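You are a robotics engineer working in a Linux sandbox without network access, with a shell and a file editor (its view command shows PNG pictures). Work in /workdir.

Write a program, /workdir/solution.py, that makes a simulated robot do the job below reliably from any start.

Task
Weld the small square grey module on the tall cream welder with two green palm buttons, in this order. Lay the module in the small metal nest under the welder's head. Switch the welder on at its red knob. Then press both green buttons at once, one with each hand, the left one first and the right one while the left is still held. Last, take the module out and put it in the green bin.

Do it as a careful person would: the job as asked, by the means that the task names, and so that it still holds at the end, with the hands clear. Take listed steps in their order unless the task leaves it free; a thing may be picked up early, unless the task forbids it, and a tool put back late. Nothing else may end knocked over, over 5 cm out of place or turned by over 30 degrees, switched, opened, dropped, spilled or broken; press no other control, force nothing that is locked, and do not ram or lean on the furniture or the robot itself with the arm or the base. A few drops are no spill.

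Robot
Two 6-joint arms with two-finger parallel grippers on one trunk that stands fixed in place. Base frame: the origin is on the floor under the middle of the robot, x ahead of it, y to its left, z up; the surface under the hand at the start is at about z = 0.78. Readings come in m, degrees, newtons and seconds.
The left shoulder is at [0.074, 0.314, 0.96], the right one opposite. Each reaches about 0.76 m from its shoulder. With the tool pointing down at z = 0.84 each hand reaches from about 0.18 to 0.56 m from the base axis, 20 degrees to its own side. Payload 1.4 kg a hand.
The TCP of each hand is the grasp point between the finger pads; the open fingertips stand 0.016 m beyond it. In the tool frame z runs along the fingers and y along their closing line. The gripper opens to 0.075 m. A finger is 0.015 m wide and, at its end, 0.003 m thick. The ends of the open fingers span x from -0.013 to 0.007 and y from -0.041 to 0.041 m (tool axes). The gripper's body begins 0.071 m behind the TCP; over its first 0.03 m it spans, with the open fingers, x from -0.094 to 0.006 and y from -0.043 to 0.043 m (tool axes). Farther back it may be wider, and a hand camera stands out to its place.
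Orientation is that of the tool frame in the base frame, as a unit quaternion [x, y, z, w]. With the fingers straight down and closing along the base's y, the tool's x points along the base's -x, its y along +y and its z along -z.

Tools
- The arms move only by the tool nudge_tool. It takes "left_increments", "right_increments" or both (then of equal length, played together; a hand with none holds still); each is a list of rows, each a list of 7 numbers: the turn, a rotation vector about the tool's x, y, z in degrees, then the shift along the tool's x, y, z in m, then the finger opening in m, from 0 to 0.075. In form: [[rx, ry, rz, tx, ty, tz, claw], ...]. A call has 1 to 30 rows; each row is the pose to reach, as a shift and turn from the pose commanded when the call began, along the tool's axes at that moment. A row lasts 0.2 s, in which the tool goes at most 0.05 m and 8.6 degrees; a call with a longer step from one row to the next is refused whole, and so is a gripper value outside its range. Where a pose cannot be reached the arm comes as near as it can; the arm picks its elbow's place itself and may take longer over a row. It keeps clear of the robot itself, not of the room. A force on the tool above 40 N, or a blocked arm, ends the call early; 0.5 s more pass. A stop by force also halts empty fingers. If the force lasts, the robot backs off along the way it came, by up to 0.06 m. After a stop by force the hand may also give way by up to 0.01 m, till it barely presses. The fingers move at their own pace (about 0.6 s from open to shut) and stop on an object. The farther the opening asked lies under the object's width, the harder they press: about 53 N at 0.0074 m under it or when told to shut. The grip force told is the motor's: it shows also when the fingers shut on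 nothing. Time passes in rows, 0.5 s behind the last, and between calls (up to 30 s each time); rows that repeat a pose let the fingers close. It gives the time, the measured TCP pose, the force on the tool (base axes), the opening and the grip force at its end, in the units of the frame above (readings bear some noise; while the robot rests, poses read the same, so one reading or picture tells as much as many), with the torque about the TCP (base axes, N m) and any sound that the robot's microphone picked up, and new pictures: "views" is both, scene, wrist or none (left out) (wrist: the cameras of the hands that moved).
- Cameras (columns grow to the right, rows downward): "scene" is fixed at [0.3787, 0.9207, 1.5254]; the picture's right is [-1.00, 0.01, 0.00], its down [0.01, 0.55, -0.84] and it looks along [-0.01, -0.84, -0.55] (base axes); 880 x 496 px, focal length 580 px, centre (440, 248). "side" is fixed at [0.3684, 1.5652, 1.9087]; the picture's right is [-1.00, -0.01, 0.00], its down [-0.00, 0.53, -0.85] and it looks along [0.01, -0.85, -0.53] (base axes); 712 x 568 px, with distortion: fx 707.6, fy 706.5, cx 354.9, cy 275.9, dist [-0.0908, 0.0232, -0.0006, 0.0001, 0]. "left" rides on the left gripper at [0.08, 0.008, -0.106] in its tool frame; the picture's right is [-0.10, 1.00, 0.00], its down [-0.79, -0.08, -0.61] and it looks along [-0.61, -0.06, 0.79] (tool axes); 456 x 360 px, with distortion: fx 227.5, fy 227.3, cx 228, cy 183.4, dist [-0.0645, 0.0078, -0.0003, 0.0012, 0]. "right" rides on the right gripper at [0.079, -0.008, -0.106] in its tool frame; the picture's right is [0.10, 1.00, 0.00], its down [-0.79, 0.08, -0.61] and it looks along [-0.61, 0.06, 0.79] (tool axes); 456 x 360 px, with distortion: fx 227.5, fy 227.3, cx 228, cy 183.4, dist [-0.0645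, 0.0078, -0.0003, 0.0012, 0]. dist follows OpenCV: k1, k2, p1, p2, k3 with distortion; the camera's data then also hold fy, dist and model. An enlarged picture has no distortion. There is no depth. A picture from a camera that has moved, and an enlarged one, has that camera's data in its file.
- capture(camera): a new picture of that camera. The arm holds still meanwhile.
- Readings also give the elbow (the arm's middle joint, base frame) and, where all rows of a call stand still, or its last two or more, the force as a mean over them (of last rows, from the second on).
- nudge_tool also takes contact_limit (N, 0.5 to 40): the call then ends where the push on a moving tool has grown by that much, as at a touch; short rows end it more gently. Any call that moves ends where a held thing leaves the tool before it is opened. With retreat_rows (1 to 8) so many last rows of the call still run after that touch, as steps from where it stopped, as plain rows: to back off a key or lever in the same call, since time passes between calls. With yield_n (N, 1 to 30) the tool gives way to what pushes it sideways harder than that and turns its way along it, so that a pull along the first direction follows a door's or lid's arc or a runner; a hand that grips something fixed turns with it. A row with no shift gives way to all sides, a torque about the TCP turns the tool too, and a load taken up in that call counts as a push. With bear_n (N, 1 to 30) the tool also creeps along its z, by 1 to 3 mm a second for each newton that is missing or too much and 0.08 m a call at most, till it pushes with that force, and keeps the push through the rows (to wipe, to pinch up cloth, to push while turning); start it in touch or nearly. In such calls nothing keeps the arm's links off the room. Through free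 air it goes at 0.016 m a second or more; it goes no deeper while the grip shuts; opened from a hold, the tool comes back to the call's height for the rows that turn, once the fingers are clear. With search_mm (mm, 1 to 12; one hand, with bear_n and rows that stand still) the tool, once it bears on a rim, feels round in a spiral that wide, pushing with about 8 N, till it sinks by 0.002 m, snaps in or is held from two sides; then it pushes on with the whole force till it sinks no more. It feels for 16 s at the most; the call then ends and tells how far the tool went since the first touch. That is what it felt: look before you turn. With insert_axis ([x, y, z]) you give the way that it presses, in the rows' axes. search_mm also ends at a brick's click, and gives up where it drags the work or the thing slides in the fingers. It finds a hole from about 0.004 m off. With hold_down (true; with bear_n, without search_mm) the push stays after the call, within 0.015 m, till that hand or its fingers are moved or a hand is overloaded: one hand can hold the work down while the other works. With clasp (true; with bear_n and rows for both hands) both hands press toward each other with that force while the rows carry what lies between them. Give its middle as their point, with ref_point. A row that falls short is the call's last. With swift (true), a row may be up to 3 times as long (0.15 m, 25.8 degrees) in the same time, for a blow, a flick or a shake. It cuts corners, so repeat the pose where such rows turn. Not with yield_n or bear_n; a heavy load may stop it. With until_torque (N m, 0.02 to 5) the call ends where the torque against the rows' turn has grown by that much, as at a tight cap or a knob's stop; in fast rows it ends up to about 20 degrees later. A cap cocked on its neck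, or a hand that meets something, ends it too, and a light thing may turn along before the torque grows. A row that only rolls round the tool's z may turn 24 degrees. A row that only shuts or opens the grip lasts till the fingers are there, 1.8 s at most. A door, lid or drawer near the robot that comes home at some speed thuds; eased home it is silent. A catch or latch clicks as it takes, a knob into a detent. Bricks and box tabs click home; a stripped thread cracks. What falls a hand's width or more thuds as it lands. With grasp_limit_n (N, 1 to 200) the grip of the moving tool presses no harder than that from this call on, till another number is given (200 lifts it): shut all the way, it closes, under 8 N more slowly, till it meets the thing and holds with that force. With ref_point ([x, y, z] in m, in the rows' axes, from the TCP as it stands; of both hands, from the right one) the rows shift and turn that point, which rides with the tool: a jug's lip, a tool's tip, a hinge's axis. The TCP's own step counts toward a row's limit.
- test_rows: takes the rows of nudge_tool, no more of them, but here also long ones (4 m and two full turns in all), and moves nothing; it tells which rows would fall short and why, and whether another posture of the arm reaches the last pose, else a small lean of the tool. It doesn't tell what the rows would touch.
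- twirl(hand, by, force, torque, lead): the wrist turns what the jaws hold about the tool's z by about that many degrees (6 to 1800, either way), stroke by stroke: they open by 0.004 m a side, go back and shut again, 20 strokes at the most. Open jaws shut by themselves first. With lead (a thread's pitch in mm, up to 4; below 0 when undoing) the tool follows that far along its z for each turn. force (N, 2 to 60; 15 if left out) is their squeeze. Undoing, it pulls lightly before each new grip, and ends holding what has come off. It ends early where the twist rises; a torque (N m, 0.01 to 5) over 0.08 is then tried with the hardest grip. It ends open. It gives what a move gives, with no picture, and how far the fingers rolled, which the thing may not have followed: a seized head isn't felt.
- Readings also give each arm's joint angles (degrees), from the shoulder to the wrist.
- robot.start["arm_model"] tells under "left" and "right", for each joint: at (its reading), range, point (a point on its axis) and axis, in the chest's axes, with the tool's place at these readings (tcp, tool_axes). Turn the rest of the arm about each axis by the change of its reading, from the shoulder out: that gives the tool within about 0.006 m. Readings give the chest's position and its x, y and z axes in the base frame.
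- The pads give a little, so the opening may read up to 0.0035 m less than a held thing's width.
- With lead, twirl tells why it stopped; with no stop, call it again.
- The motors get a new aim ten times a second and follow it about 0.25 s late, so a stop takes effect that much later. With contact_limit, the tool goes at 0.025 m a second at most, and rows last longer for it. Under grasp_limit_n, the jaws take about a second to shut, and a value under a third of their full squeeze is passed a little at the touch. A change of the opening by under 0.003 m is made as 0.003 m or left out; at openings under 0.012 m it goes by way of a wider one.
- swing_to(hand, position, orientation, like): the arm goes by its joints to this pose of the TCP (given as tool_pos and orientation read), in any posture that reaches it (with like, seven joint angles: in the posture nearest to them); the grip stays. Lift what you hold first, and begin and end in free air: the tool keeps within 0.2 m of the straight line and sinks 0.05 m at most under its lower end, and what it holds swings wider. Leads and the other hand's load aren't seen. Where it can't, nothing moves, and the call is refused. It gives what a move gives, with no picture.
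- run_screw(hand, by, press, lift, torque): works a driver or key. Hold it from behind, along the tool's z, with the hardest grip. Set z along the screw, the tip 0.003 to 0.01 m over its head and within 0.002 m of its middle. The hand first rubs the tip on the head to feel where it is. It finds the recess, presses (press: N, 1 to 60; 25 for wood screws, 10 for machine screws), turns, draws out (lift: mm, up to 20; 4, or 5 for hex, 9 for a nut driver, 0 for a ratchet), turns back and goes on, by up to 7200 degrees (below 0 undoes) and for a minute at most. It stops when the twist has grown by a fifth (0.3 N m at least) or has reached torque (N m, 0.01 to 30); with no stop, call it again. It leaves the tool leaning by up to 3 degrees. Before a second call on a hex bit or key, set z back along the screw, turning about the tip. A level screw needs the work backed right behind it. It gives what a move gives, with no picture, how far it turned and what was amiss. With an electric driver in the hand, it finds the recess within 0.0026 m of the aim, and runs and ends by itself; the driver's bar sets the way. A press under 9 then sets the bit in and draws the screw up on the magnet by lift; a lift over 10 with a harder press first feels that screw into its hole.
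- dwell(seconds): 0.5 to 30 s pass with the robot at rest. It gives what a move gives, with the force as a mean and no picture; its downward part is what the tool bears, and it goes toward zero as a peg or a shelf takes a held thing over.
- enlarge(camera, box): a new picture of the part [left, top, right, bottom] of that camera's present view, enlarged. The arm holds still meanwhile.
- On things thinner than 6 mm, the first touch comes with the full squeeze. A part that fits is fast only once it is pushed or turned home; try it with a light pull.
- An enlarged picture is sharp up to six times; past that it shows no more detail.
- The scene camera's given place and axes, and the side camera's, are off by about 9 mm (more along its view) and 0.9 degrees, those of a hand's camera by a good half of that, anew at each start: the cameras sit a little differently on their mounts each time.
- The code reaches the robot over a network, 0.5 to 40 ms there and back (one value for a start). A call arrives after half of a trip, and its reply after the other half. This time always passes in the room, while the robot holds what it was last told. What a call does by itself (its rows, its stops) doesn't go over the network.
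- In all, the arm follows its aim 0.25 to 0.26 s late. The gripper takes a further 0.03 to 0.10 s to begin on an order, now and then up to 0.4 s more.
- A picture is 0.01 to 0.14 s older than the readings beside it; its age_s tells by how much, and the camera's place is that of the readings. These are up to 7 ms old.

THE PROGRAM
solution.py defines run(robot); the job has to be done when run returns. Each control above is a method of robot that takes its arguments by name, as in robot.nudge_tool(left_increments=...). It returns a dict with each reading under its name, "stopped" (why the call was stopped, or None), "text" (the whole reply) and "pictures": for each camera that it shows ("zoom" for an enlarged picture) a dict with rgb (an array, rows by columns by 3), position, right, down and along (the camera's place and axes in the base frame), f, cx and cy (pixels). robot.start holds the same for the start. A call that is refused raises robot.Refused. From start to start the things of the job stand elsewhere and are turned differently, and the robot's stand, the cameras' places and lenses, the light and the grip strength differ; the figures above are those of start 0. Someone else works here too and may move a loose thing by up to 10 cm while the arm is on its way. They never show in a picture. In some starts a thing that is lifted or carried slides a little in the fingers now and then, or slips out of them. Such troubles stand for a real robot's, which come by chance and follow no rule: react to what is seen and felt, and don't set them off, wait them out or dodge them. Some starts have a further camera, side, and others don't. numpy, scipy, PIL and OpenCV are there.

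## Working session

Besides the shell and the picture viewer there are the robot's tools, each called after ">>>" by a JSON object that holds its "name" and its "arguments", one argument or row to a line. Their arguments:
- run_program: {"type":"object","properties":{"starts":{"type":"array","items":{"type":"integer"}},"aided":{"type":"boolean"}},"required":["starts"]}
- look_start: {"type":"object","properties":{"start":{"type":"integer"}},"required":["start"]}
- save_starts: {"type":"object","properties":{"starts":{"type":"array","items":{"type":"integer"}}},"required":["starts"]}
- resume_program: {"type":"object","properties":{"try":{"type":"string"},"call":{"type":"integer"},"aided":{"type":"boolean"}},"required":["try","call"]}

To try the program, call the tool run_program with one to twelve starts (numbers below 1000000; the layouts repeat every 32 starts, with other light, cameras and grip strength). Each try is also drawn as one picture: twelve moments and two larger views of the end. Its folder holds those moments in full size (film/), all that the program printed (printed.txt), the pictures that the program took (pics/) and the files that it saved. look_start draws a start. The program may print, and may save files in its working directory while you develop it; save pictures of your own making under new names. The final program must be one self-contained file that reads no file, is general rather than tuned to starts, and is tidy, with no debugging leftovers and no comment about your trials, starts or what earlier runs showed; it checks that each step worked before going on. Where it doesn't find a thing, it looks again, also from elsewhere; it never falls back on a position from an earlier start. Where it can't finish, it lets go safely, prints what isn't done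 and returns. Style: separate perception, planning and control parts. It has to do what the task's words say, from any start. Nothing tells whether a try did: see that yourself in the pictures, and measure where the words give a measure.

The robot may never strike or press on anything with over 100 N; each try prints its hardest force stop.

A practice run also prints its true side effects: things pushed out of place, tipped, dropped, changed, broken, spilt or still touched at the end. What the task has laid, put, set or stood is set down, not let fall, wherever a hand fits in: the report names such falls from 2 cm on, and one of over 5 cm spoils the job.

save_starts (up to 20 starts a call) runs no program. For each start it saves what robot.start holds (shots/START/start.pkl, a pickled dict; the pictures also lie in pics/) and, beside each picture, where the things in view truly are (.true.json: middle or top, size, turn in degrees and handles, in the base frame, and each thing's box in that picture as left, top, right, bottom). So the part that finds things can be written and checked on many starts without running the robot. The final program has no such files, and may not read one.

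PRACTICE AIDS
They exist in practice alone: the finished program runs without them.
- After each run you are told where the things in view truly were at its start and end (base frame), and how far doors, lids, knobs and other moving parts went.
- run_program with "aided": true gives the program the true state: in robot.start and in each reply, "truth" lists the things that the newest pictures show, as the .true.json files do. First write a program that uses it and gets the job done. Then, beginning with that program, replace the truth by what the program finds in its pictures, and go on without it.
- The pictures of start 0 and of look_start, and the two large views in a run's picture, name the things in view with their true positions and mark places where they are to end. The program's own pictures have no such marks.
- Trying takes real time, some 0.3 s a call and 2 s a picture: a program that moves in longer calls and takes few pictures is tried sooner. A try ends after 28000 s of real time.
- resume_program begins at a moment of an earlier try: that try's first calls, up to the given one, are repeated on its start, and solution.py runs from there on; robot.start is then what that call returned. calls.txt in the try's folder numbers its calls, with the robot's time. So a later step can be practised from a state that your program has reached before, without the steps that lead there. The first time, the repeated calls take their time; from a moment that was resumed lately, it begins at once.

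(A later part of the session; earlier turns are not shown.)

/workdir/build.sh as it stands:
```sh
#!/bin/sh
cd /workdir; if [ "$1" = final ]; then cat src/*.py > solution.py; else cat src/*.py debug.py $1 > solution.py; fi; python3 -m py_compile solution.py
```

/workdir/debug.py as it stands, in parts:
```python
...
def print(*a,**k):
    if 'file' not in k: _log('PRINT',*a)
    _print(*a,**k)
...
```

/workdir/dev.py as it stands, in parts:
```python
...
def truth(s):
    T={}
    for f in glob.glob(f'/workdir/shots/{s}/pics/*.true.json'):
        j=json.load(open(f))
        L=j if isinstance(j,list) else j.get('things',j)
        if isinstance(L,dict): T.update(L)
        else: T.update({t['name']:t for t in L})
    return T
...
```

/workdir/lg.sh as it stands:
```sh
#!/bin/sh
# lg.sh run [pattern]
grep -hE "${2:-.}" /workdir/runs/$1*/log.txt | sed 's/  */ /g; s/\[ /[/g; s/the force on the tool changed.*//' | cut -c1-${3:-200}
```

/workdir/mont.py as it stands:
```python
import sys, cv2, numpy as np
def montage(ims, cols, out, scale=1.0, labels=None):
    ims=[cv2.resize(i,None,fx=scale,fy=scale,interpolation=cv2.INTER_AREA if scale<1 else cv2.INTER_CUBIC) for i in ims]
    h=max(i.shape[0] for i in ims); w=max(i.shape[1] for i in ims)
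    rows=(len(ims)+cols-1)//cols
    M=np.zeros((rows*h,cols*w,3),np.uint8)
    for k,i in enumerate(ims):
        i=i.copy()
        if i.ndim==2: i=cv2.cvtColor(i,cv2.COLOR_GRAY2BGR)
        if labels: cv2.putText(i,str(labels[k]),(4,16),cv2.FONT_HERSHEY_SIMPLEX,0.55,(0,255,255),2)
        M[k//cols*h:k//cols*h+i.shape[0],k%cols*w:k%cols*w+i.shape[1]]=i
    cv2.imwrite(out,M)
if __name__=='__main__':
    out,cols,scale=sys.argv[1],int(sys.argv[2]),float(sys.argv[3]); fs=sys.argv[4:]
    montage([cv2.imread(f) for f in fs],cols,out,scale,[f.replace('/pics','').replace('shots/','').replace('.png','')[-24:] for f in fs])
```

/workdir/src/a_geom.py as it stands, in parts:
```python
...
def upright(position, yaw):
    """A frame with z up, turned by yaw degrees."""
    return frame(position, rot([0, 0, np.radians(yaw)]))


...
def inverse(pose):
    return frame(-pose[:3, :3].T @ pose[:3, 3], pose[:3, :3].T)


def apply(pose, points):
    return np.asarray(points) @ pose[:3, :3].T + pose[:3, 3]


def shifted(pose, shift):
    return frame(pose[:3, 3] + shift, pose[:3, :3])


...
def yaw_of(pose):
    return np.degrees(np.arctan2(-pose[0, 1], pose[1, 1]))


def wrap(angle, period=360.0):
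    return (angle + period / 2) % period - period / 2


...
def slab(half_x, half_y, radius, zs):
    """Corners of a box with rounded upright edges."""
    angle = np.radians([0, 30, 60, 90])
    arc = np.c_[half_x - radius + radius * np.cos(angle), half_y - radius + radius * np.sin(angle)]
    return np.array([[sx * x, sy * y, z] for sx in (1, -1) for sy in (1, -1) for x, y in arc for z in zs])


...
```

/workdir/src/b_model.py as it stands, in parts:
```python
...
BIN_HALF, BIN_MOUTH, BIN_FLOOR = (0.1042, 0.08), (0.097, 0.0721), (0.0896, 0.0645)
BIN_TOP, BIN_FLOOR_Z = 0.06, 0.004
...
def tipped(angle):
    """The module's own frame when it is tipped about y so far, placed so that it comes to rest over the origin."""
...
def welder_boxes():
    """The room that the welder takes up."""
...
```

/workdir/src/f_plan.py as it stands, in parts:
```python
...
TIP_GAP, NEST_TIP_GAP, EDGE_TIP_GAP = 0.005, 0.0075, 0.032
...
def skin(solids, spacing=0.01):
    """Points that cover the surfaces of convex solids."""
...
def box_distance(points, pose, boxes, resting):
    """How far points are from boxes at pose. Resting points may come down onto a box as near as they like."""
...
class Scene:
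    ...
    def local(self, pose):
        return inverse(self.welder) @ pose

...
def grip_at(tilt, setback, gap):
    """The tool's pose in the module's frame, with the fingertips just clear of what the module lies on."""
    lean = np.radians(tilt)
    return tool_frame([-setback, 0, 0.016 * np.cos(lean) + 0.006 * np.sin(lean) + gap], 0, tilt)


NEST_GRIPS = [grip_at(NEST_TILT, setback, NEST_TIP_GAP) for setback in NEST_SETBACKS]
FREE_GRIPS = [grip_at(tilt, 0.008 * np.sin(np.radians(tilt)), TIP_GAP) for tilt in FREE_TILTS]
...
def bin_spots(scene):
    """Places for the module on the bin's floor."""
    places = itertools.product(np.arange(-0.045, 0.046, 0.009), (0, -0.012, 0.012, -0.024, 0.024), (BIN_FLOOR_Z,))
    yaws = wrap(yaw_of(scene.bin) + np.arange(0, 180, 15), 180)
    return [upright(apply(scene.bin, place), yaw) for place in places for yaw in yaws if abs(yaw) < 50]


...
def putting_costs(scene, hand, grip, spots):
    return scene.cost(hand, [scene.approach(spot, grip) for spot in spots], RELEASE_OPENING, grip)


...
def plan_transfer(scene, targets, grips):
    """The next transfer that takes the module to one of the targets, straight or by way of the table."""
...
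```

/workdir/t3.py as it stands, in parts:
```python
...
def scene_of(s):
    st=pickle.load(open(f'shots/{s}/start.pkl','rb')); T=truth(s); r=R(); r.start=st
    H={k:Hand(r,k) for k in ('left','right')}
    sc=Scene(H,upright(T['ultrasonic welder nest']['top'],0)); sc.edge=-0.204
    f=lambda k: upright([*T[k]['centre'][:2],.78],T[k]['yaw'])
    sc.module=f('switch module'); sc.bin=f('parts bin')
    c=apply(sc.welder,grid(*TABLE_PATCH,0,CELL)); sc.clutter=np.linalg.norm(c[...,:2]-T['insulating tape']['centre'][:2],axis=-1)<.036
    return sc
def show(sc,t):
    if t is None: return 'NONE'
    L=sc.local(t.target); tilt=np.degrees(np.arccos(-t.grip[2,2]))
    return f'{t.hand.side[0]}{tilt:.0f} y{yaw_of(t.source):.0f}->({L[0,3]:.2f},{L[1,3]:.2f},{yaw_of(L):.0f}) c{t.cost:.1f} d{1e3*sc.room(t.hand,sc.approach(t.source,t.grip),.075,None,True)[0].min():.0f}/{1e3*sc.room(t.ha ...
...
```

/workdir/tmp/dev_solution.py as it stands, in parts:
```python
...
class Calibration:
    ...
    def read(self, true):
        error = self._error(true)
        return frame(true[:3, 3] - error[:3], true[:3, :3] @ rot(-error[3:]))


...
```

View /workdir/runs/036_start100/film.png

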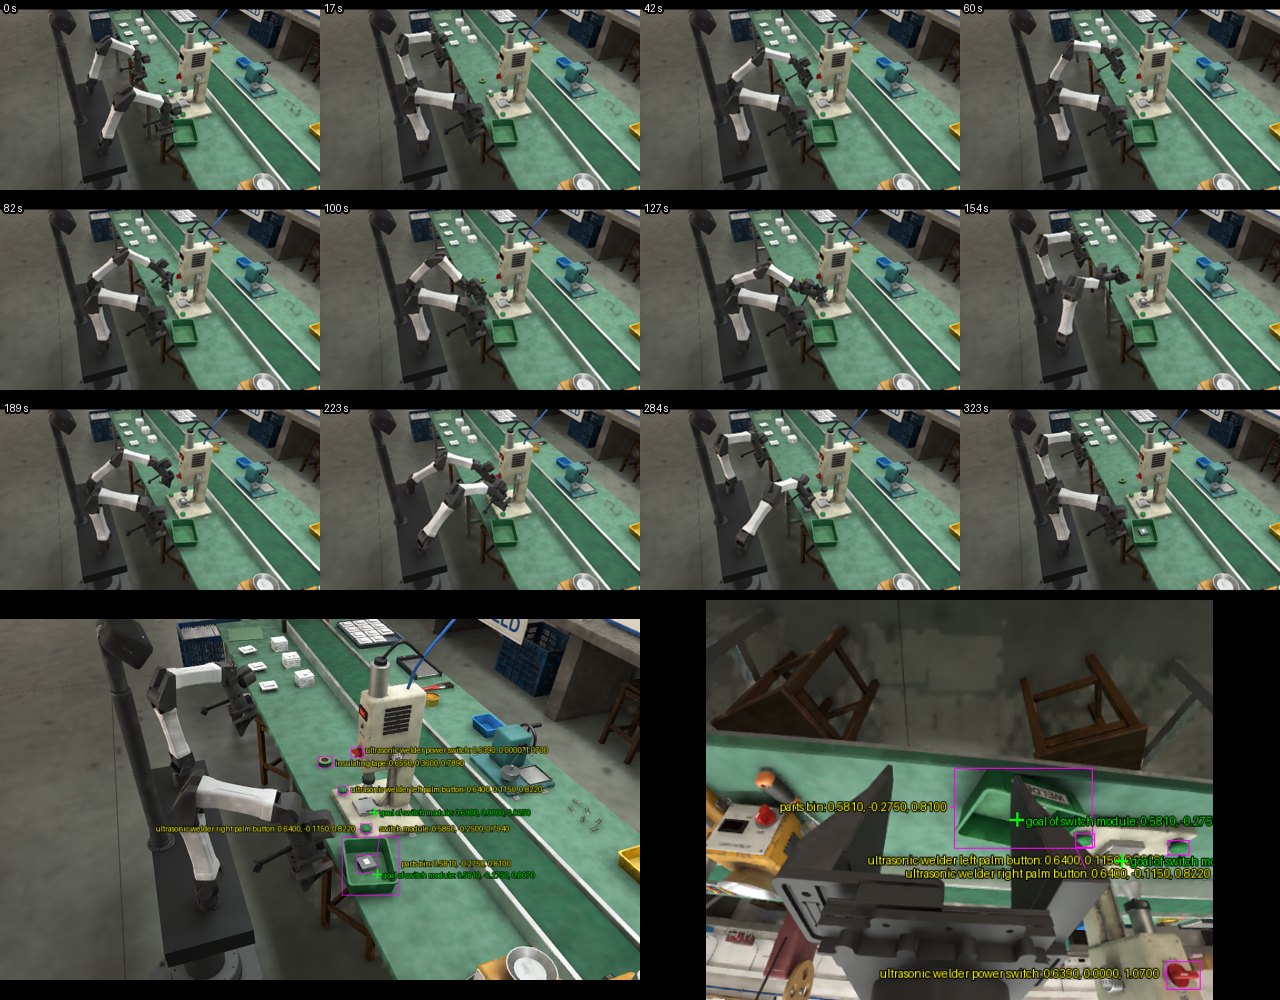

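View /workdir/runs/036_start107/film.png

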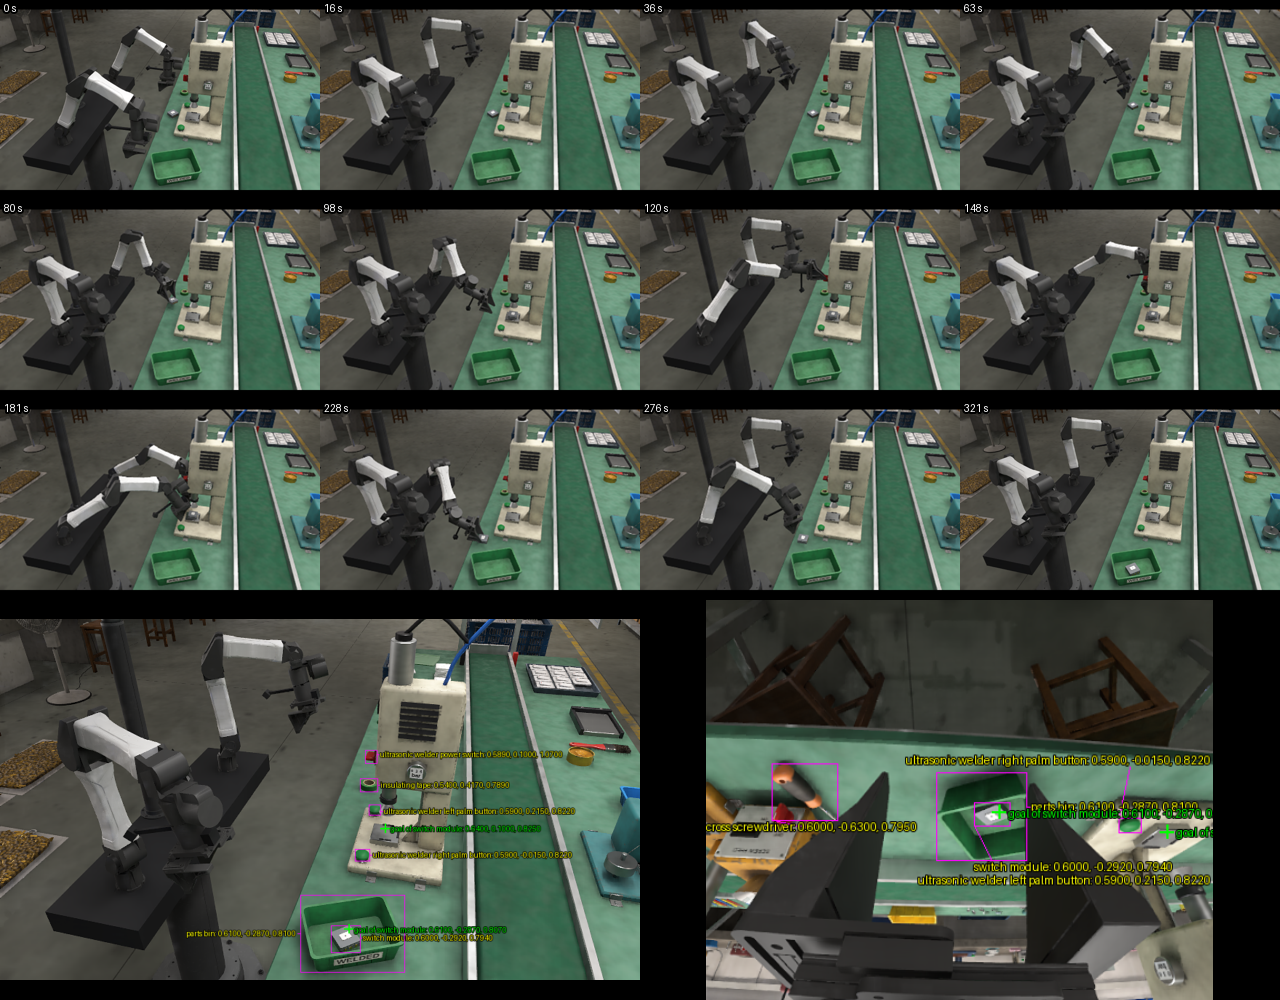

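```bash
cd /workdir; ls runs/036_start107 runs/036_start107/film; ls runs/036_start107/pics | wc -l; head -c 1500 runs/036_start107/calls.txt
```

```text
runs/036_start107:
calls.txt
film
film.png
pics
printed.txt
solution.py

runs/036_start107/film:
00_0s.png
01_16s.png
02_36s.png
03_63s.png
04_80s.png
05_98s.png
06_120s.png
07_148s.png
08_181s.png
09_228s.png
10_276s.png
11_321s.png
118
1 1.6 s nudge_tool
2 3.1 s nudge_tool
3 5.4 s nudge_tool
4 7.1 s nudge_tool
5 8.2 s dwell
6 8.2 s capture
7 8.2 s enlarge
8 10.9 s nudge_tool
9 11.9 s dwell
10 11.9 s capture
11 13.3 s dwell
12 13.3 s capture
13 13.3 s enlarge
14 16.3 s nudge_tool
15 18.9 s nudge_tool
16 19.9 s dwell
17 19.9 s capture
18 20.0 s enlarge
19 22.8 s nudge_tool
20 23.8 s dwell
21 23.8 s capture
22 25.2 s dwell
23 25.2 s capture
24 25.2 s enlarge
25 29.2 s nudge_tool
26 31.6 s nudge_tool
27 32.6 s dwell
28 32.6 s capture
29 36.1 s nudge_tool
30 37.1 s dwell
31 37.1 s capture
32 40.9 s nudge_tool
33 41.9 s dwell
34 42.0 s capture
35 42.0 s enlarge
36 45.5 s nudge_tool
37 46.6 s dwell
38 46.6 s capture
39 46.6 s enlarge
40 48.1 s nudge_tool
41 49.1 s dwell
42 49.2 s capture
43 49.2 s enlarge
44 51.5 s nudge_tool
45 52.5 s dwell
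46 52.6 s capture
47 52.6 s enlarge
48 53.7 s nudge_tool
49 54.8 s nudge_tool
50 55.5 s nudge_tool
51 57.3 s nudge_tool
52 58.4 s dwell
53 58.4 s capture
54 63.0 s nudge_tool
55 64.0 s dwell
56 64.1 s capture
57 64.1 s enlarge
58 67.9 s nudge_tool
59 68.9 s dwell
60 68.9 s capture
61 68.9 s enlarge
62 70.8 s nudge_tool
63 71.9 s dwell
64 71.9 s capture
65 71.9 s enlarge
66 72.8 s nudge_tool
67 74.6 s nudge_tool
68 76.3 s nudge_tool
69 78.3 s nudge_tool
70 79.6 s nudge_tool
71 82.0 s nudge_tool
72 83.0 s dwell
73 83.0 s capture
74 83.0 s enlarge
75 86.2 s nudge_tool
76 87.0 s nudge_tool
77 89.1 s nudge_tool
78 89.8 s nudge_tool
79 91.2 s nudge_tool
80 92.1 s nudge_tool
81 93.0 
```

```bash
cd /workdir; cp solution.py old/final_036.py; ./build.sh
```

```text
(no output)
```

>>> {"name": "run_program", "arguments": {
  "starts": [100,104],
  "aided": true
}}

```text
start 100: the program ran to its end; ended at 291 s after 207 calls; force stops 0; side effects: none; picture: runs/037_start100/film.png
truly, at the start (base frame, m): switch module middle [0.661, 0.187, 0.79], turned 49.0 degrees; ultrasonic welder nest top [0.69, 0.0, 0.825], turned -90.0 degrees; ultrasonic welder power switch middle [0.639, 0.0, 1.07], turned to -0.0 degrees (shut 0.0, open 90.0); ultrasonic welder left palm button middle [0.64, 0.115, 0.822], slid to -0.0 (shut 0.0, open 0.004); ultrasonic welder right palm button middle [0.64, -0.115, 0.822], slid to -0.0 (shut 0.0, open 0.004); parts bin middle [0.581, -0.275, 0.81], turned -105.0 degrees; insulating tape middle [0.655, 0.36, 0.789], turned 0.0 degrees; ultrasonic welder tool middle [0.69, 0.0, 0.91], slid to -0.0 (shut 0.0, open 0.012); ultrasonic welder ram middle [0.69, 0.0, 1.008], slid to -0.0 (shut 0.0, open 0.06)
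truly, at the end (base frame, m): switch module middle [0.586, -0.249, 0.794], turned 90.0 degrees; ultrasonic welder nest top [0.69, 0.0, 0.825], turned -90.0 degrees; ultrasonic welder power switch middle [0.639, 0.0, 1.07], turned to 90.0 degrees (shut 0.0, open 90.0); ultrasonic welder left palm button middle [0.64, 0.115, 0.822], slid to -0.0 (shut 0.0, open 0.004); ultrasonic welder right palm button middle [0.64, -0.115, 0.822], slid to -0.0 (shut 0.0, open 0.004); parts bin middle [0.581, -0.275, 0.81], turned -105.0 degrees; insulating tape middle [0.655, 0.36, 0.789], turned 0.0 degrees
truly, parts that move: ultrasonic welder power switch turns from 0 (shut) to 90 (open) degrees: -0 at the start, -0 to 90 on the way, 90 at the end; ultrasonic welder left palm button slides from 0 (shut) to 4 (open) mm: -0 at the start, -0 to 4 on the way, -0 at the end; ultrasonic welder right palm button slides from 0 (shut) to 4 (open) mm: -0 at the start, -0 to 4 on the way, -0 at the end; ultrasonic welder tool slides from 0 (shut) to 12 (open) mm: -0 at the start, -0 to -0 on the way, -0 at the end; ultrasonic welder ram slides from 0 (shut) to 60 (open) mm: -0 at the start, -0 to -0 on the way, -0 at the end
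Done: lay the module in the nest.
Done: switch the welder on.
Done: press both green buttons.
Done: put the module in the green bin.

start 104: the program ran to its end; ended at 343 s after 243 calls; force stops 0; side effects: none; picture: runs/037_start104/film.png
truly, at the start (base frame, m): switch module middle [0.607, 0.337, 0.79], turned -166.0 degrees; ultrasonic welder nest top [0.64, 0.1, 0.825], turned -90.0 degrees; ultrasonic welder power switch middle [0.589, 0.1, 1.07], turned to -0.0 degrees (shut 0.0, open 90.0); ultrasonic welder left palm button middle [0.59, 0.215, 0.822], slid to -0.0 (shut 0.0, open 0.004); ultrasonic welder right palm button middle [0.59, -0.015, 0.822], slid to -0.0 (shut 0.0, open 0.004); parts bin middle [0.75, -0.2, 0.81], turned 0.0 degrees; cross screwdriver middle [0.6, -0.63, 0.795], turned 15.0 degrees; insulating tape middle [0.71, 0.46, 0.789], turned 0.0 degrees
truly, at the end (base frame, m): switch module middle [0.731, -0.201, 0.794], turned -179.0 degrees; ultrasonic welder nest top [0.64, 0.1, 0.825], turned -90.0 degrees; ultrasonic welder power switch middle [0.589, 0.1, 1.07], turned to 90.0 degrees (shut 0.0, open 90.0); ultrasonic welder left palm button middle [0.59, 0.215, 0.822], slid to -0.0 (shut 0.0, open 0.004); ultrasonic welder right palm button middle [0.59, -0.015, 0.822], slid to -0.0 (shut 0.0, open 0.004); parts bin middle [0.75, -0.2, 0.81], turned 0.0 degrees; cross screwdriver middle [0.6, -0.63, 0.795], turned 15.0 degrees
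truly, parts that move: ultrasonic welder power switch turns from 0 (shut) to 90 (open) degrees: -0 at the start, -0 to 90 on the way, 90 at the end; ultrasonic welder left palm button slides from 0 (shut) to 4 (open) mm: -0 at the start, -0 to 4 on the way, -0 at the end; ultrasonic welder right palm button slides from 0 (shut) to 4 (open) mm: -0 at the start, -0 to 4 on the way, -0 at the end; ultrasonic welder tool slides from 0 (shut) to 12 (open) mm: -0 at the start, -0 to -0 on the way, -0 at the end; ultrasonic welder ram slides from 0 (shut) to 60 (open) mm: -0 at the start, -0 to -0 on the way, -0 at the end; screw station power switch turns from 0 (shut) to 90 (open) degrees: -0 at the start, -0 to -0 on the way, -0 at the end
Done: lay the module in the nest.
Done: switch the welder on.
Done: press both green buttons.
Beginning the step again: the module couldn't be brought there.
Done: put the module in the green bin.
```

```bash
cd /workdir; ./lg.sh 037_start104 . 190 | awk '/Done: press both/{p=1} p' | grep -v correct | head -70; echo; ./lg.sh 037_start100 'PLAN|feel|TEXT|ram' 190 | head -20
```

```text
[148 193] PRINT Done: press both green buttons.
[149 197] go<rest right read+ [-265.2 -356.6 99.3] miss [-0.8 1.5 0.2]
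[150 202] visit<inspect_module left read+ [0.7 -37.2 19.2] miss [0.3 0.4 2.4]
[153 203] f31 fit_welder sup 0.78 n 421 [0.3 -0.4 -0.2 0. -0.1 -0.1]
[153 203] f32 fit_face_up sup 0.96 n 469 at [-2.4 -1. 1.2] -0.1 tilt 0.5 err [-0.4 -0. 1.2] -0.1 true [-2. -1. 0.] 0.0 tilt 0
[153 203] PRINT Beginning the step again: the module couldn't be brought there.
[155 207] opening left 0.075 -> 0.075
[157 212] go<rest left read+ [-281.5 226.4 52.6] miss [-0.2 -1.3 1.4]
[159 214] opening right 0.075 -> 0.075
[161 217] visit<face_welder left read+ [148.5 -207.3 21.2] miss [-0.4 0.2 -2.7]
[163 218] f33 fit_welder sup 0.70 n 160 [-0.4 1.1 -0.3 -0. 0.1 0.2]
[166 219] f34 fit_welder sup 0.78 n 461 [0.5 -0.3 0.1 0. -0.1 -0.1]
[167 222] go<rest left read+ [-149.2 210. -23. ] miss [-0.6 1.3 0.1]
[168 226] visit<face_welder right read+ [148.8 393.2 13.1] miss [-0.3 0.8 1.4]
[170 227] f35 fit_welder sup 0.62 n 172 [-0.2 -0.3 -1.2 0. 0.2 -0.1]
[173 228] f36 fit_welder sup 0.70 n 473 [-0.3 0.3 0.8 0.1 -0. 0.2]
[174 233] go<rest right read+ [-145.6 -396.7 -25.9] miss [1.5 -1.4 -0.1]
[175 236] visit<survey_at left read+ [254. -195.7 -10. ] miss [0.4 0.9 2.5]
[177 237] f37 fit_welder sup 0.66 n 222 [-1.1 -0. -1.1 0.3 -0.1 -0.3]
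[177 237] f38 fit_bin sup 0.95 n 62 at [110.8 -304.2 -49.7] 0.4 tilt 0.8 err [0.8 -4.2 -4.7] 0.4 true [110. -300. -45.] 0.0 tilt 0
[177 237] f39 fit_face_up sup 0.97 n 102 at [-0.4 -3. -0.9] -0.1 tilt 0.2 err [1.6 -2. -0.9] -0.1 true [-2. -1. 0.] 0.0 tilt 0
[178 242] go<rest left read+ [-253.3 192.7 10. ] miss [0.2 -1.7 0.3]
[179 245] visit<survey_at right read+ [282.8 177.2 -53.8] miss [0.7 -1.7 2.5]
[181 246] f40 fit_welder sup 0.77 n 66 [2.5 -4.9 -7.5 -1. -0.1 -0.5]
[181 246] f41 fit_bin sup 0.98 n 161 at [114.1 -298. -48.2] -0.1 tilt 0.1 err [4.1 2. -3.2] -0.1 true [110. -300. -45.] 0.0 tilt 0
[182 251] go<rest right read+ [-284.6 -176.5 52.8] miss [-0.1 0.6 0.1]
[183 255] visit<inspect_module left read+ [283.5 -227.5 -60.8] miss [-0.1 1.7 1. ]
[186 256] f42 fit_welder sup 0.74 n 417 [-1. -2.9 0.4 -0.1 0. -0.2]
[186 256] f43 fit_face_up sup 0.95 n 468 at [-2.2 -1.3 1. ] -0.0 tilt 0.5 err [-0.2 -0.3 1. ] -0.0 true [-2. -1. 0.] 0.0 tilt 0
[186 256] PLAN left tilt 67 yaw -0 -> [-133. 0. -45.] 15 cost 5.6 edge -0.21799999999999997 room 11.799999999999999 12.7
[187 262] go<face_nest left read+ [-72.8 -81.9 -75.8] miss [-0.7 0. -1.2]
[190 263] f44 fit_welder sup 0.73 n 409 [-0.3 -1.1 0.1 -0.1 0.1 -0.1]
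[191 266] reach<take left read+ [115.6 -0.3 2.7] miss [0.8 -0.6 2. ]
[194 268] feel left short -0.1 miss [-0.3 0.8 -0.1] rot [-0.1 -0.2 0. ] TRUE [-2. -1. 0.] yaw 0 tilt 0
[195 270] opening left 0.0 -> 0.051
[196 271] reach<draw_back left read+ [-3.5 -0.9 9.7] miss [-3.4 0.5 -6.3]
[198 275] draw_back<take left read+ [-115. 0.2 -0.9] miss [0.8 2.2 0.5]
[199 276] go<put left read+ [-17.1 -5.5 -23.3] miss [0.9 -0.3 2.4]
[200 277] reach<set_down left read+ [-0.5 -0.8 -0.3] miss [0.4 -1.1 2.1]
[203 282] feel left short 2.9 miss [-0.2 -1.6 2.8] rot [0.2 -0.1 -0.5] TRUE [-133. 2. -45.] yaw 15 tilt 1
[205 283] feel left short 9.7 miss [3.9 -0.6 9.8] rot [0.2 -1.2 -1.2] TRUE [-130. 1. -45.] yaw 15 tilt 2
[207 285] opening left 0.064 -> 0.0641
[208 286] reach<draw_back left read+ [0.1 0.4 36.2] miss [1.1 -0.4 -1.5]
[209 288] opening left 0.075 -> 0.075
[210 290] visit<inspect_module left read+ [-34. 15.2 38.9] miss [-1.3 -0.7 -0.4]
[213 291] f45 fit_welder sup 0.72 n 127 [0.2 -1.6 -1.5 -0.7 -0. -0. ]
[213 291] f46 fit_face_up sup 0.91 n 492 at [-127. -0.2 -43.5] 15.2 tilt 0.6 err [2. -0.2 1.5] 0.2 true [-129. 0. -45.] 15.0 tilt 0
[213 291] PLAN right tilt 52 yaw 15 -> [96.1 -298. -41. ] -0 cost 2.8 edge -0.21799999999999997 room 23.2 8.0
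[214 298] go<rest left read+ [-161.1 297.1 120.6] miss [0.6 -1.5 -3.2]
[215 303] visit<<genexpr> right read+ [215.6 491.7 -163. ] miss [-0.3 0. 0.3]
[218 304] f47 fit_welder sup 0.79 n 274 [-0.3 2.6 0.2 -0.1 1.1 -0.2]
[218 304] f48 fit_face_up sup 0.75 n 522 at [-128.7 1.7 -44.4] 14.6 tilt 0.7 err [0.3 1.7 0.6] -0.4 true [-129. 0. -45.] 15.0 tilt 0
[219 305] reach<take right read+ [-1.7 5.9 3.4] miss [-0.1 0.7 0.6]
[222 309] feel right short -2.7 miss [-1.4 -1.5 -2.7] rot [0.2 -0.1 0.1] TRUE [-129. 0. -45.] yaw 15 tilt 0
[223 311] opening right 0.0 -> 0.051
[224 312] reach<draw_back right read+ [-2.1 -1.5 31.7] miss [-1.8 -2.6 -4.3]
[226 318] go<over_bin right read+ [224.7 -299.9 45.8] miss [-0.9 0.6 2.5]
[228 319] f49 fit_bin sup 0.99 n 217 at [112.6 -303.3 -45. ] -0.4 tilt 0.2 err [2.6 -3.3 -0. ] -0.4 true [110. -300. -45.] 0.0 tilt 0
[229 321] reach<set_down right read+ [-2.7 -6.1 -11. ] miss [-1.9 -0.2 -7.6]
[234 330] feel right short 7.7 miss [0.7 0.2 7.7] rot [-0.2 -0.5 0.1] TRUE [90. -302. -41.] yaw 0 tilt 1
[236 332] opening right 0.064 -> 0.0641
[237 334] reach<draw_back right read+ [-1.9 0.4 71.4] miss [0.1 1.1 -2.3]
[238 336] opening right 0.075 -> 0.075
[239 338] visit<inspect_module right read+ [-127.9 -61.2 66.8] miss [-1.1 -1.1 -2.6]
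[242 339] f50 fit_welder sup 0.73 n 194 [3.5 -2. -3.1 -0.5 -0.3 -0.3]
[242 339] f51 fit_face_up sup 0.98 n 364 at [90.1 -301.9 -38.1] 1.1 tilt 0.3 err [-0.9 -0.9 2.9] 0.1 true [91. -301. -41.] 1.0 tilt 0
[242 339] PRINT Done: put the module in the green bin.
[243 343] go<rest right read+ [-305.8 -128.7 57.3] miss [-0.3 0.2 0.8]
[243 343] END cpu 32.636573148

[35 44] PLAN left tilt 52 yaw -41 -> [-133. 80. -45.] -0 cost 5.9 edge -0.21799999999999997 room 4.3 24.0
[44 55] feel left short -1.6 miss [-1.8 -0. -1.7] rot [0.1 0.3 -0.1] TRUE [-29. 187. -45.] yaw -41 tilt 0
[51 66] feel left short 6.5 miss [1.2 -1.8 6.4] rot [-0.2 -0.4 0.1] TRUE [-133. 81. -45.] yaw 0 tilt 1
[59 74] PLAN left tilt 67 yaw -0 -> [0. 0. 0.] -0 cost 2.2 edge -0.21799999999999997 room 27.5 9.299999999999999
[73 88] feel left short 2.3 miss [1.8 0.1 2.3] rot [-0.3 -0.1 -0.2] TRUE [-133. 81. -45.] yaw 0 tilt 0
[84 100] feel left short 6.8 miss [1.7 -1.3 6.5] rot [-0. -0.7 -0.4] TRUE [0. 1. 0.] yaw 0 tilt 0
[105 129] feel right short -0.7 miss [0.7 -1.1 1.4] rot [0.2 -0.5 0.3] TRUE [0. 1. 0.] yaw 0 tilt 0
[107 136] TEXT heard: click
[129 174] feel left short 0.7 miss [0.5 -0.4 0.6] rot [0. 0. -0.2] TRUE [0. 1. 0.] yaw 0 tilt 0
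[130 175] TEXT heard: click
[131 175] push left [0.2 -0.5 -2.6] [1.2, -1.4, 2.9] {'left palm button': 0.0029, 'right palm button': -0.0, 'tool': -0.0, 'ram': -0.0}
[133 177] push left [0. -0.4 -4.6] [1.8, -1.6, 5.6] {'left palm button': 0.004, 'right palm button': -0.0, 'tool': -0.0, 'ram': -0.0}
[135 179] feel right short 2.8 miss [1. 0.2 2.7] rot [0.1 -0.7 -0.1] TRUE [0. 1. 0.] yaw 0 tilt 0
[137 180] push right [0.7 0. 1.3] [-0.8, 0.7, 3.0] {'left palm button': 0.004, 'right palm button': 0.0014, 'tool': -0.0, 'ram': -0.0}
[138 182] TEXT heard: click, thud
[139 182] push right [0.5 -0.3 -1.9] [-10.9, -2.7, 3.8] {'left palm button': 0.004, 'right palm button': 0.0039, 'tool': -0.0, 'ram': -0.0}
[141 184] push right [-0. -0.2 -2.4] [-2.6, -1.3, 6.9] {'left palm button': 0.004, 'right palm button': 0.004, 'tool': -0.0, 'ram': -0.0}
[153 204] PLAN left tilt 67 yaw 0 -> [-133. 0. -45.] -0 cost 3.5 edge -0.21799999999999997 room 10.4 24.0
[161 218] feel left short 0.4 miss [-0.5 -1.4 0.5] rot [0.1 0.1 0.1] TRUE [0. 1. 0.] yaw 0 tilt 0
[170 230] feel left short 5.4 miss [0.9 -0.5 5.4] rot [0. -0.6 -0.3] TRUE [-133. 1. -45.] yaw 0 tilt 1
```

```bash
cd /workdir; cat > solution.py <<'E'
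import time, numpy as np
from scipy.spatial.transform import Rotation
def run(robot):
    r=robot.dwell(seconds=0.5)
    R=Rotation.from_quat(r['right_orientation']).as_matrix()
    for k in range(14):
        r=robot.nudge_tool(right_increments=[[0,0,0,*(R.T@[0,0,-0.0015]).tolist(),0.0]])
        heard=[l for l in r['text'].splitlines() if l.startswith('heard')]; out=[]
        for j in range(8 if heard else 1):
            T=robot.capture(camera='scene')['truth']; T={t['name']:t for t in T} if isinstance(T,list) else T
            out.append(round(1e3*T['ultrasonic welder ram']['now'])); time.sleep(0.1)
        print(r['t'],heard,round(1e3*T['ultrasonic welder right palm button']['now'],1),out)
        if any('thud' in h for h in heard): break
E
./lg.sh 037_start104 'fit_bin' 190 | head -3
```

```text
[28 33] f7 fit_bin sup 0.97 n 89 at [132.1 -323.1 -55. ] -0.1 tilt 1.1 err [22.1 -23.1 -10. ] -0.1 true [110. -300. -45.] 0.0 tilt 0
[177 237] f38 fit_bin sup 0.95 n 62 at [110.8 -304.2 -49.7] 0.4 tilt 0.8 err [0.8 -4.2 -4.7] 0.4 true [110. -300. -45.] 0.0 tilt 0
[181 246] f41 fit_bin sup 0.98 n 161 at [114.1 -298. -48.2] -0.1 tilt 0.1 err [4.1 2. -3.2] -0.1 true [110. -300. -45.] 0.0 tilt 0
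```

>>> {"name": "resume_program", "arguments": {
  "try": "037_start100",
  "call": 137,
  "aided": true
}}

```text
start 100: the program ran to its end; ended at 183 s after 10 calls; force stops 0; side effects: welder left button is still touched; welder right button is still touched; picture: runs/038_start100/film.png
truly, at the start (base frame, m): switch module middle [0.661, 0.187, 0.79], turned 49.0 degrees; ultrasonic welder nest top [0.69, 0.0, 0.825], turned -90.0 degrees; ultrasonic welder power switch middle [0.639, 0.0, 1.07], turned to -0.0 degrees (shut 0.0, open 90.0); ultrasonic welder left palm button middle [0.64, 0.115, 0.822], slid to -0.0 (shut 0.0, open 0.004); ultrasonic welder right palm button middle [0.64, -0.115, 0.822], slid to -0.0 (shut 0.0, open 0.004); parts bin middle [0.581, -0.275, 0.81], turned -105.0 degrees; insulating tape middle [0.655, 0.36, 0.789], turned 0.0 degrees; ultrasonic welder tool middle [0.69, 0.0, 0.91], slid to -0.0 (shut 0.0, open 0.012); ultrasonic welder ram middle [0.69, 0.0, 1.008], slid to -0.0 (shut 0.0, open 0.06)
truly, at the end (base frame, m): switch module middle [0.69, 0.001, 0.835], turned 90.0 degrees; ultrasonic welder nest top [0.69, 0.0, 0.825], turned -90.0 degrees; ultrasonic welder power switch middle [0.639, 0.0, 1.07], turned to 90.0 degrees (shut 0.0, open 90.0); ultrasonic welder left palm button middle [0.64, 0.115, 0.818], slid to 0.004 (shut 0.0, open 0.004); ultrasonic welder right palm button middle [0.64, -0.115, 0.82], slid to 0.0018 (shut 0.0, open 0.004); parts bin middle [0.581, -0.275, 0.81], turned -105.0 degrees; ultrasonic welder tool middle [0.69, 0.0, 0.91], slid to -0.0 (shut 0.0, open 0.012); ultrasonic welder ram middle [0.69, 0.0, 1.008], slid to -0.0 (shut 0.0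, open 0.06); insulating tape middle [0.655, 0.36, 0.789], turned 0.0 degrees
truly, parts that move: ultrasonic welder power switch turns from 0 (shut) to 90 (open) degrees: -0 at the start, -0 to 90 on the way, 90 at the end; ultrasonic welder left palm button slides from 0 (shut) to 4 (open) mm: -0 at the start, -0 to 4 on the way, 4 at the end; ultrasonic welder right palm button slides from 0 (shut) to 4 (open) mm: -0 at the start, -0 to 1.8 on the way, 1.8 at the end; ultrasonic welder tool slides from 0 (shut) to 12 (open) mm: -0 at the start, -0 to 6.8 on the way, -0 at the end; ultrasonic welder ram slides from 0 (shut) to 60 (open) mm: -0 at the start, -0 to 60 on the way, -0 at the end
182.2 ['heard: thud'] 1.8 [60, 60, 60, 60, 58, 10, 0, 0]
```

```bash
cd /workdir; cp old/final_036.py solution.py; cat t35.py; sed -n 1,30p t3.py; grep -h "parts bin" /dev/null; python3 - <<'E'
from dev import *
for s in range(32):
    T=truth(s)
    if 'parts bin' in T: print(s,np.round(T['parts bin']['centre'][:2],3),round(T['parts bin']['yaw']),end=' | ')
E
```

```text
from t3 import *
from multiprocessing import Pool
def samples(s,n):
    sc=scene_of(s); T=truth(s); rng=np.random.default_rng(s); out=[]
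    sk=skin([module_solid(0)])
    while len(out)<n:
        a=rng.uniform(0,6.283); d=rng.uniform(0.05,0.1)
        p=upright(sc.module[:3,3]+[d*np.cos(a),d*np.sin(a),0],yaw_of(sc.module)+rng.uniform(-10,10))
        pts=apply(p,sk); L=sc.local(p)
        if L[0,3]<-0.204+0.03: continue
        if box_distance(pts,sc.welder,welder_boxes(),np.zeros(len(pts),bool)).min()<0.004: continue
        if np.linalg.norm(p[:2,3]-T['insulating tape']['centre'][:2])<0.07: continue
        if sc.from_bin(pts).min()<0.004: continue
        out.append(p)
    return sc,out
def work(s):
    sc,P=samples(s,int(sys.argv[1])); res=[]
    for p in P:
        sc.module=p; t=plan_transfer(sc,[sc.welder],NEST_GRIPS); L=sc.local(p)
        res.append((s,p,t is not None,f'{s} abs({p[0,3]:.3f},{p[1,3]:.3f}) rel({L[0,3]:.3f},{L[1,3]:.3f}) yaw {wrap(yaw_of(p),90):.0f} {show(sc,t)}'))
    return res
if __name__=='__main__':
    R=sum(Pool(2).map(work,range(32)),[])
    pickle.dump([r[:3] for r in R],open('tmp/moved.pkl','wb'))
    print(len(R),'fail',sum(not r[2] for r in R))
    for r in R:
        if not r[2]: print(r[3])
from dev import *
class R: pass
def scene_of(s):
    st=pickle.load(open(f'shots/{s}/start.pkl','rb')); T=truth(s); r=R(); r.start=st
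    H={k:Hand(r,k) for k in ('left','right')}
    sc=Scene(H,upright(T['ultrasonic welder nest']['top'],0)); sc.edge=-0.204
    f=lambda k: upright([*T[k]['centre'][:2],.78],T[k]['yaw'])
    sc.module=f('switch module'); sc.bin=f('parts bin')
    c=apply(sc.welder,grid(*TABLE_PATCH,0,CELL)); sc.clutter=np.linalg.norm(c[...,:2]-T['insulating tape']['centre'][:2],axis=-1)<.036
    return sc
def show(sc,t):
    if t is None: return 'NONE'
    L=sc.local(t.target); tilt=np.degrees(np.arccos(-t.grip[2,2]))
    return f'{t.hand.side[0]}{tilt:.0f} y{yaw_of(t.source):.0f}->({L[0,3]:.2f},{L[1,3]:.2f},{yaw_of(L):.0f}) c{t.cost:.1f} d{1e3*sc.room(t.hand,sc.approach(t.source,t.grip),.075,None,True)[0].min():.0f}/{1e3*sc.room(t.hand,sc.approach(t.target,t.grip),RELEASE_OPENING,t.grip,True)[0].min():.0f}'
if __name__=='__main__':
  for s in map(int,sys.argv[1:]):
    sc=scene_of(s); out=[]; t0=time.time()
    for targets,grips,done in (([sc.welder],NEST_GRIPS,lambda: sc.in_nest(sc.module,.004)),(bin_spots(sc),FREE_GRIPS,lambda: sc.in_bin(sc.module))):
        for k in range(4):
            t=plan_transfer(sc,targets,grips); out.append(show(sc,t))
            if t is None: sc.module=sc.welder; break
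            sc.module=t.target
            if done(): break
    print(s,' | '.join(out),round(time.time()-t0),flush=True)
0 [ 0.509 -0.194] 100 | 1 [ 0.644 -0.261] 170 | 2 [ 0.636 -0.27 ] -33 | 3 [ 0.588 -0.254] 127 | 4 [ 0.581 -0.275] -105 | 5 [ 0.548 -0.345] 73 | 6 [ 0.589 -0.207] 17 | 7 [ 0.604 -0.235] 35 | 8 [ 0.75 -0.2 ] 0 | 9 [ 0.689 -0.236] 119 | 10 [ 0.606 -0.244] -37 | 11 [ 0.61  -0.287] 25 | 12 [ 0.683 -0.312] 161 | 13 [ 0.618 -0.267] -170 | 14 [ 0.755 -0.2  ] 0 | 15 [ 0.553 -0.261] 94 | 16 [ 0.66 -0.33] -80 | 17 [ 0.608 -0.512] 16 | 18 [ 0.685 -0.224] -151 | 19 [ 0.558 -0.319] 16 | 20 [ 0.68 -0.22] 155 | 21 [ 0.595 -0.367] -152 | 22 [ 0.594 -0.251] -73 | 23 [ 0.556 -0.278] 28 | 24 [ 0.643 -0.219] 25 | 25 [ 0.597 -0.281] -146 | 26 [ 0.577 -0.37 ] -159 | 27 [ 0.613 -0.473] 98 | 28 [ 0.585 -0.473] 28 | 29 [ 0.655 -0.267] -75 | 30 [ 0.663 -0.263] 143 | 31 [ 0.533 -0.238] 179 | 
```

```bash
cd /workdir; cat > t53.py <<'E'
from t3 import *
from multiprocessing import Pool
def work(s):
    sc=scene_of(s); rng=np.random.default_rng(s); res=[]; B=sc.bin; sk=skin([slab(*BIN_HALF,.01,(0,BIN_TOP))])
    while len(res)<int(sys.argv[1]):
        a=rng.uniform(0,6.283); d=rng.uniform(0.05,0.1)
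        p=upright(B[:3,3]+[d*np.cos(a),d*np.sin(a),0],yaw_of(B)+rng.uniform(-10,10)); pts=apply(p,sk)
        if apply(inverse(sc.welder),pts)[:,0].min()<-0.215: continue
        if box_distance(pts,sc.welder,welder_boxes(),np.zeros(len(pts),bool)).min()<0.004: continue
        sc.bin=p; sc.module=sc.welder; t=plan_transfer(sc,bin_spots(sc),FREE_GRIPS); L=sc.local(p)
        res.append((s,p,t is not None,f'{s} abs({p[0,3]:.3f},{p[1,3]:.3f}) rel({L[0,3]:.3f},{L[1,3]:.3f}) yaw {wrap(yaw_of(p),180):.0f} {show(sc,t)}'))
    return res
if __name__=='__main__':
    R=sum(Pool(2).map(work,range(32)),[])
    pickle.dump([r[:3] for r in R],open('tmp/movedbin.pkl','wb'))
    print(len(R),'fail',sum(not r[2] for r in R))
    for r in R:
        if not r[2]: print(r[3])
E
time python3 t53.py 6
python3 - <<'E'
import glob,re
# bin moves really seen
for f in sorted(glob.glob('/workdir/runs/0*/log.txt')):
    tr=re.findall(r'fit_bin.*true \[ *(\S+) +(\S+) +\S+ *\] (\S+)',open(f).read())
    if len(set(tr))>1: print(f.split('/')[3],list(dict.fromkeys(tr)))
E
```

```text
192 fail 9
8 abs(0.772,-0.291) rel(0.132,-0.391) yaw -2 NONE
8 abs(0.809,-0.194) rel(0.169,-0.294) yaw -2 NONE
9 abs(0.760,-0.300) rel(0.070,-0.350) yaw -57 NONE
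12 abs(0.774,-0.344) rel(0.084,-0.344) yaw -11 NONE
12 abs(0.772,-0.274) rel(0.082,-0.274) yaw -16 NONE
14 abs(0.788,-0.259) rel(0.148,-0.359) yaw 4 NONE
14 abs(0.807,-0.263) rel(0.167,-0.363) yaw 1 NONE
18 abs(0.764,-0.276) rel(0.074,-0.326) yaw 38 NONE
29 abs(0.751,-0.250) rel(0.061,-0.300) yaw -66 NONE
027_start15 [('-87.', '-261.', '4.0'), ('-97.', '-348.', '5.0')]
027_start2 [('-54.', '-270.', '-33.0'), ('-79.', '-331.', '-36.0'), ('-86.', '-297.', '-30.0')]
027_start5 [('-92.', '-345.', '-17.0'), ('-20.', '-301.', '-17.0')]
027_start6 [('-101.', '-307.', '17.0'), ('-99.', '-314.', '16.0')]
033_start25 [('-43.', '-281.', '34.0'), ('-62.', '-368.', '31.0')]
real	6m10.865s
user	11m34.629s
sys	0m23.013s
```

```bash
cd /workdir; cat > t54.py <<'E'
from t3 import *
import dev
sc=scene_of(8); h=sc.hands['right']
def limit(grips,y,yaw,lift=0):
    for x in np.arange(0.74,0.86,0.01):
        sc.bin=upright([x,y,.78],yaw); S=[shifted(s,[0,0,lift]) for s in bin_spots(sc) if abs(yaw_of(s))<35]
        if not any(np.isfinite(putting_costs(sc,h,g,S).min()) for g in grips): return round(x-0.01,2)
    return x
for y,yaw in ((-0.2,0),(-0.3,-60)):
  for name,G,lift in (('now',FREE_GRIPS[-4:],0),('back17',[grip_at(t,0.017,TIP_GAP) for t in (40,44,49,52)],0),('back17 hi',[grip_at(t,0.017,0.008) for t in (44,49,52,56)],0),('lift12',FREE_GRIPS[-3:]+[grip_at(58,0.007,TIP_GAP)],0.012)):
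    print(y,yaw,name,limit(G,y,yaw,lift),flush=True)
E
time python3 t54.py
```

```text
-0.2 0 now 0.75
-0.2 0 back17 0.76
-0.2 0 back17 hi 0.77
-0.2 0 lift12 0.79
-0.3 -60 now 0.74
-0.3 -60 back17 0.74
-0.3 -60 back17 hi 0.75
-0.3 -60 lift12 0.77
real	0m16.329s
user	0m16.104s
sys	0m0.390s
```

```bash
cd /workdir; cat > t54.py <<'E'
from t3 import *
import dev
sc=scene_of(8); h=sc.hands['right']
def curve(grips,y,yaw,leans):
    out=[]
    for x in np.arange(0.70,0.85,0.02):
        sc.bin=upright([x,y,.78],yaw); S=[s@tipped(l) for s in bin_spots(sc) if abs(yaw_of(s))<35 for l in leans]
        out.append(min(putting_costs(sc,h,g,S).min() for g in grips))
    return np.round(out,1)
for y,yaw in ((-0.2,0),(-0.3,-60)):
  for name,G,l in (('now',FREE_GRIPS[-5:],(0,)),*((f'nest{i} {l}',NEST_GRIPS[i:i+1],(l,)) for i in (0,1) for l in (8,15,22,30)),('free -20',FREE_GRIPS[1:4],(-20,)),('free 20',FREE_GRIPS[-2:],(20,))):
    print(y,yaw,name,curve(G,y,yaw,l),flush=True)
E
time python3 t54.py
```

```text
-0.2 0 now [0.5 0.8 1.2 inf inf inf inf inf]
-0.2 0 nest0 8 [inf inf inf inf inf inf inf inf]
-0.2 0 nest0 15 [0.7 0.7 0.7 1.4 inf inf inf inf]
-0.2 0 nest0 22 [0.1 0.1 0.5 inf inf inf inf inf]
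-0.2 0 nest0 30 [ 0. inf inf inf inf inf inf inf]
-0.2 0 nest1 8 [inf inf inf inf inf inf inf inf]
-0.2 0 nest1 15 [0.5 0.5 0.5 1.1 inf inf inf inf]
-0.2 0 nest1 22 [0.  0.1 0.3 inf inf inf inf inf]
-0.2 0 nest1 30 [ 0. inf inf inf inf inf inf inf]
-0.2 0 free -20 [0.8 0.8 0.8 1.2 inf inf inf inf]
-0.2 0 free 20 [inf inf inf inf inf inf inf inf]
-0.3 -60 now [0.2 0.9 3.3 inf inf inf inf inf]
-0.3 -60 nest0 8 [inf inf inf inf inf inf inf inf]
-0.3 -60 nest0 15 [0.1 0.2 1.7 inf inf inf inf inf]
-0.3 -60 nest0 22 [0.1 0.9 inf inf inf inf inf inf]
-0.3 -60 nest0 30 [ 1. inf inf inf inf inf inf inf]
-0.3 -60 nest1 8 [inf inf inf inf inf inf inf inf]
-0.3 -60 nest1 15 [0.3 0.3 1.4 inf inf inf inf inf]
-0.3 -60 nest1 22 [0.  0.5 2.9 inf inf inf inf inf]
-0.3 -60 nest1 30 [1.  3.2 inf inf inf inf inf inf]
-0.3 -60 free -20 [0.  0.4 1.2 inf inf inf inf inf]
-0.3 -60 free 20 [inf inf inf inf inf inf inf inf]
real	0m40.283s
user	0m39.094s
sys	0m1.371s
```

```bash
cd /workdir; cat > t54.py <<'E'
from t3 import *
import dev
sc=scene_of(8); h=sc.hands['right']
def curve(grips,y,yaw,leans,lift=0):
    out=[]
    for x in np.arange(0.74,0.815,0.01):
        sc.bin=upright([x,y,.78],yaw); S=[shifted(s@tipped(l),[0,0,lift]) for s in bin_spots(sc) if abs(yaw_of(s))<35 for l in leans]
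        out.append(min(putting_costs(sc,h,g,S).min() for g in grips))
    return np.round(out,1)
for y,yaw in ((-0.2,0),(-0.3,-60)):
  for name,G,l,lift in (('now',FREE_GRIPS[-4:],(0,),0),('free -15',FREE_GRIPS[2:5],(-15,),0),('free -22',FREE_GRIPS[0:4],(-22,),0),('free -30',FREE_GRIPS[0:3],(-30,),0),('nest 12',NEST_GRIPS,(12,),0),('nest 15',NEST_GRIPS,(15,),0),('free -10 lift 12',FREE_GRIPS[3:],(-10,),0.012),('nest 8 lift 12',NEST_GRIPS,(8,),0.012),('nest 0 lift 25',NEST_GRIPS,(0,),0.025)):
    print(y,yaw,name,curve(G,y,yaw,l,lift),flush=True)
E
time python3 t54.py
```

```text
-0.2 0 now [1.2 1.4 inf inf inf inf inf inf]
-0.2 0 free -15 [1.  1.  1.4 2.4 inf inf inf inf]
-0.2 0 free -22 [0.7 1.  1.3 2.4 inf inf inf inf]
-0.2 0 free -30 [1.  1.  1.  1.9 2.4 inf inf inf]
-0.2 0 nest 12 [1.  1.  1.1 1.7 2.8 inf inf inf]
-0.2 0 nest 15 [0.4 0.4 1.  1.7 2.8 inf inf inf]
-0.2 0 free -10 lift 12 [0.2 0.7 1.6 inf inf inf inf inf]
-0.2 0 nest 8 lift 12 [0.5 0.5 0.5 0.5 0.5 1.  1.5 2.6]
-0.2 0 nest 0 lift 25 [inf inf inf inf inf inf inf inf]
-0.3 -60 now [3.3 inf inf inf inf inf inf inf]
-0.3 -60 free -15 [1.4 3.  inf inf inf inf inf inf]
-0.3 -60 free -22 [2.2 2.4 inf inf inf inf inf inf]
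-0.3 -60 free -30 [1.1 2.4 2.7 inf inf inf inf inf]
-0.3 -60 nest 12 [1.5 2.4 3.3 inf inf inf inf inf]
-0.3 -60 nest 15 [1.4 2.2 inf inf inf inf inf inf]
-0.3 -60 free -10 lift 12 [2.  2.7 inf inf inf inf inf inf]
-0.3 -60 nest 8 lift 12 [0.4 0.4 0.9 1.3 2.1 inf inf inf]
-0.3 -60 nest 0 lift 25 [inf inf inf inf inf inf inf inf]
real	1m45.581s
user	1m43.052s
sys	0m2.707s
```

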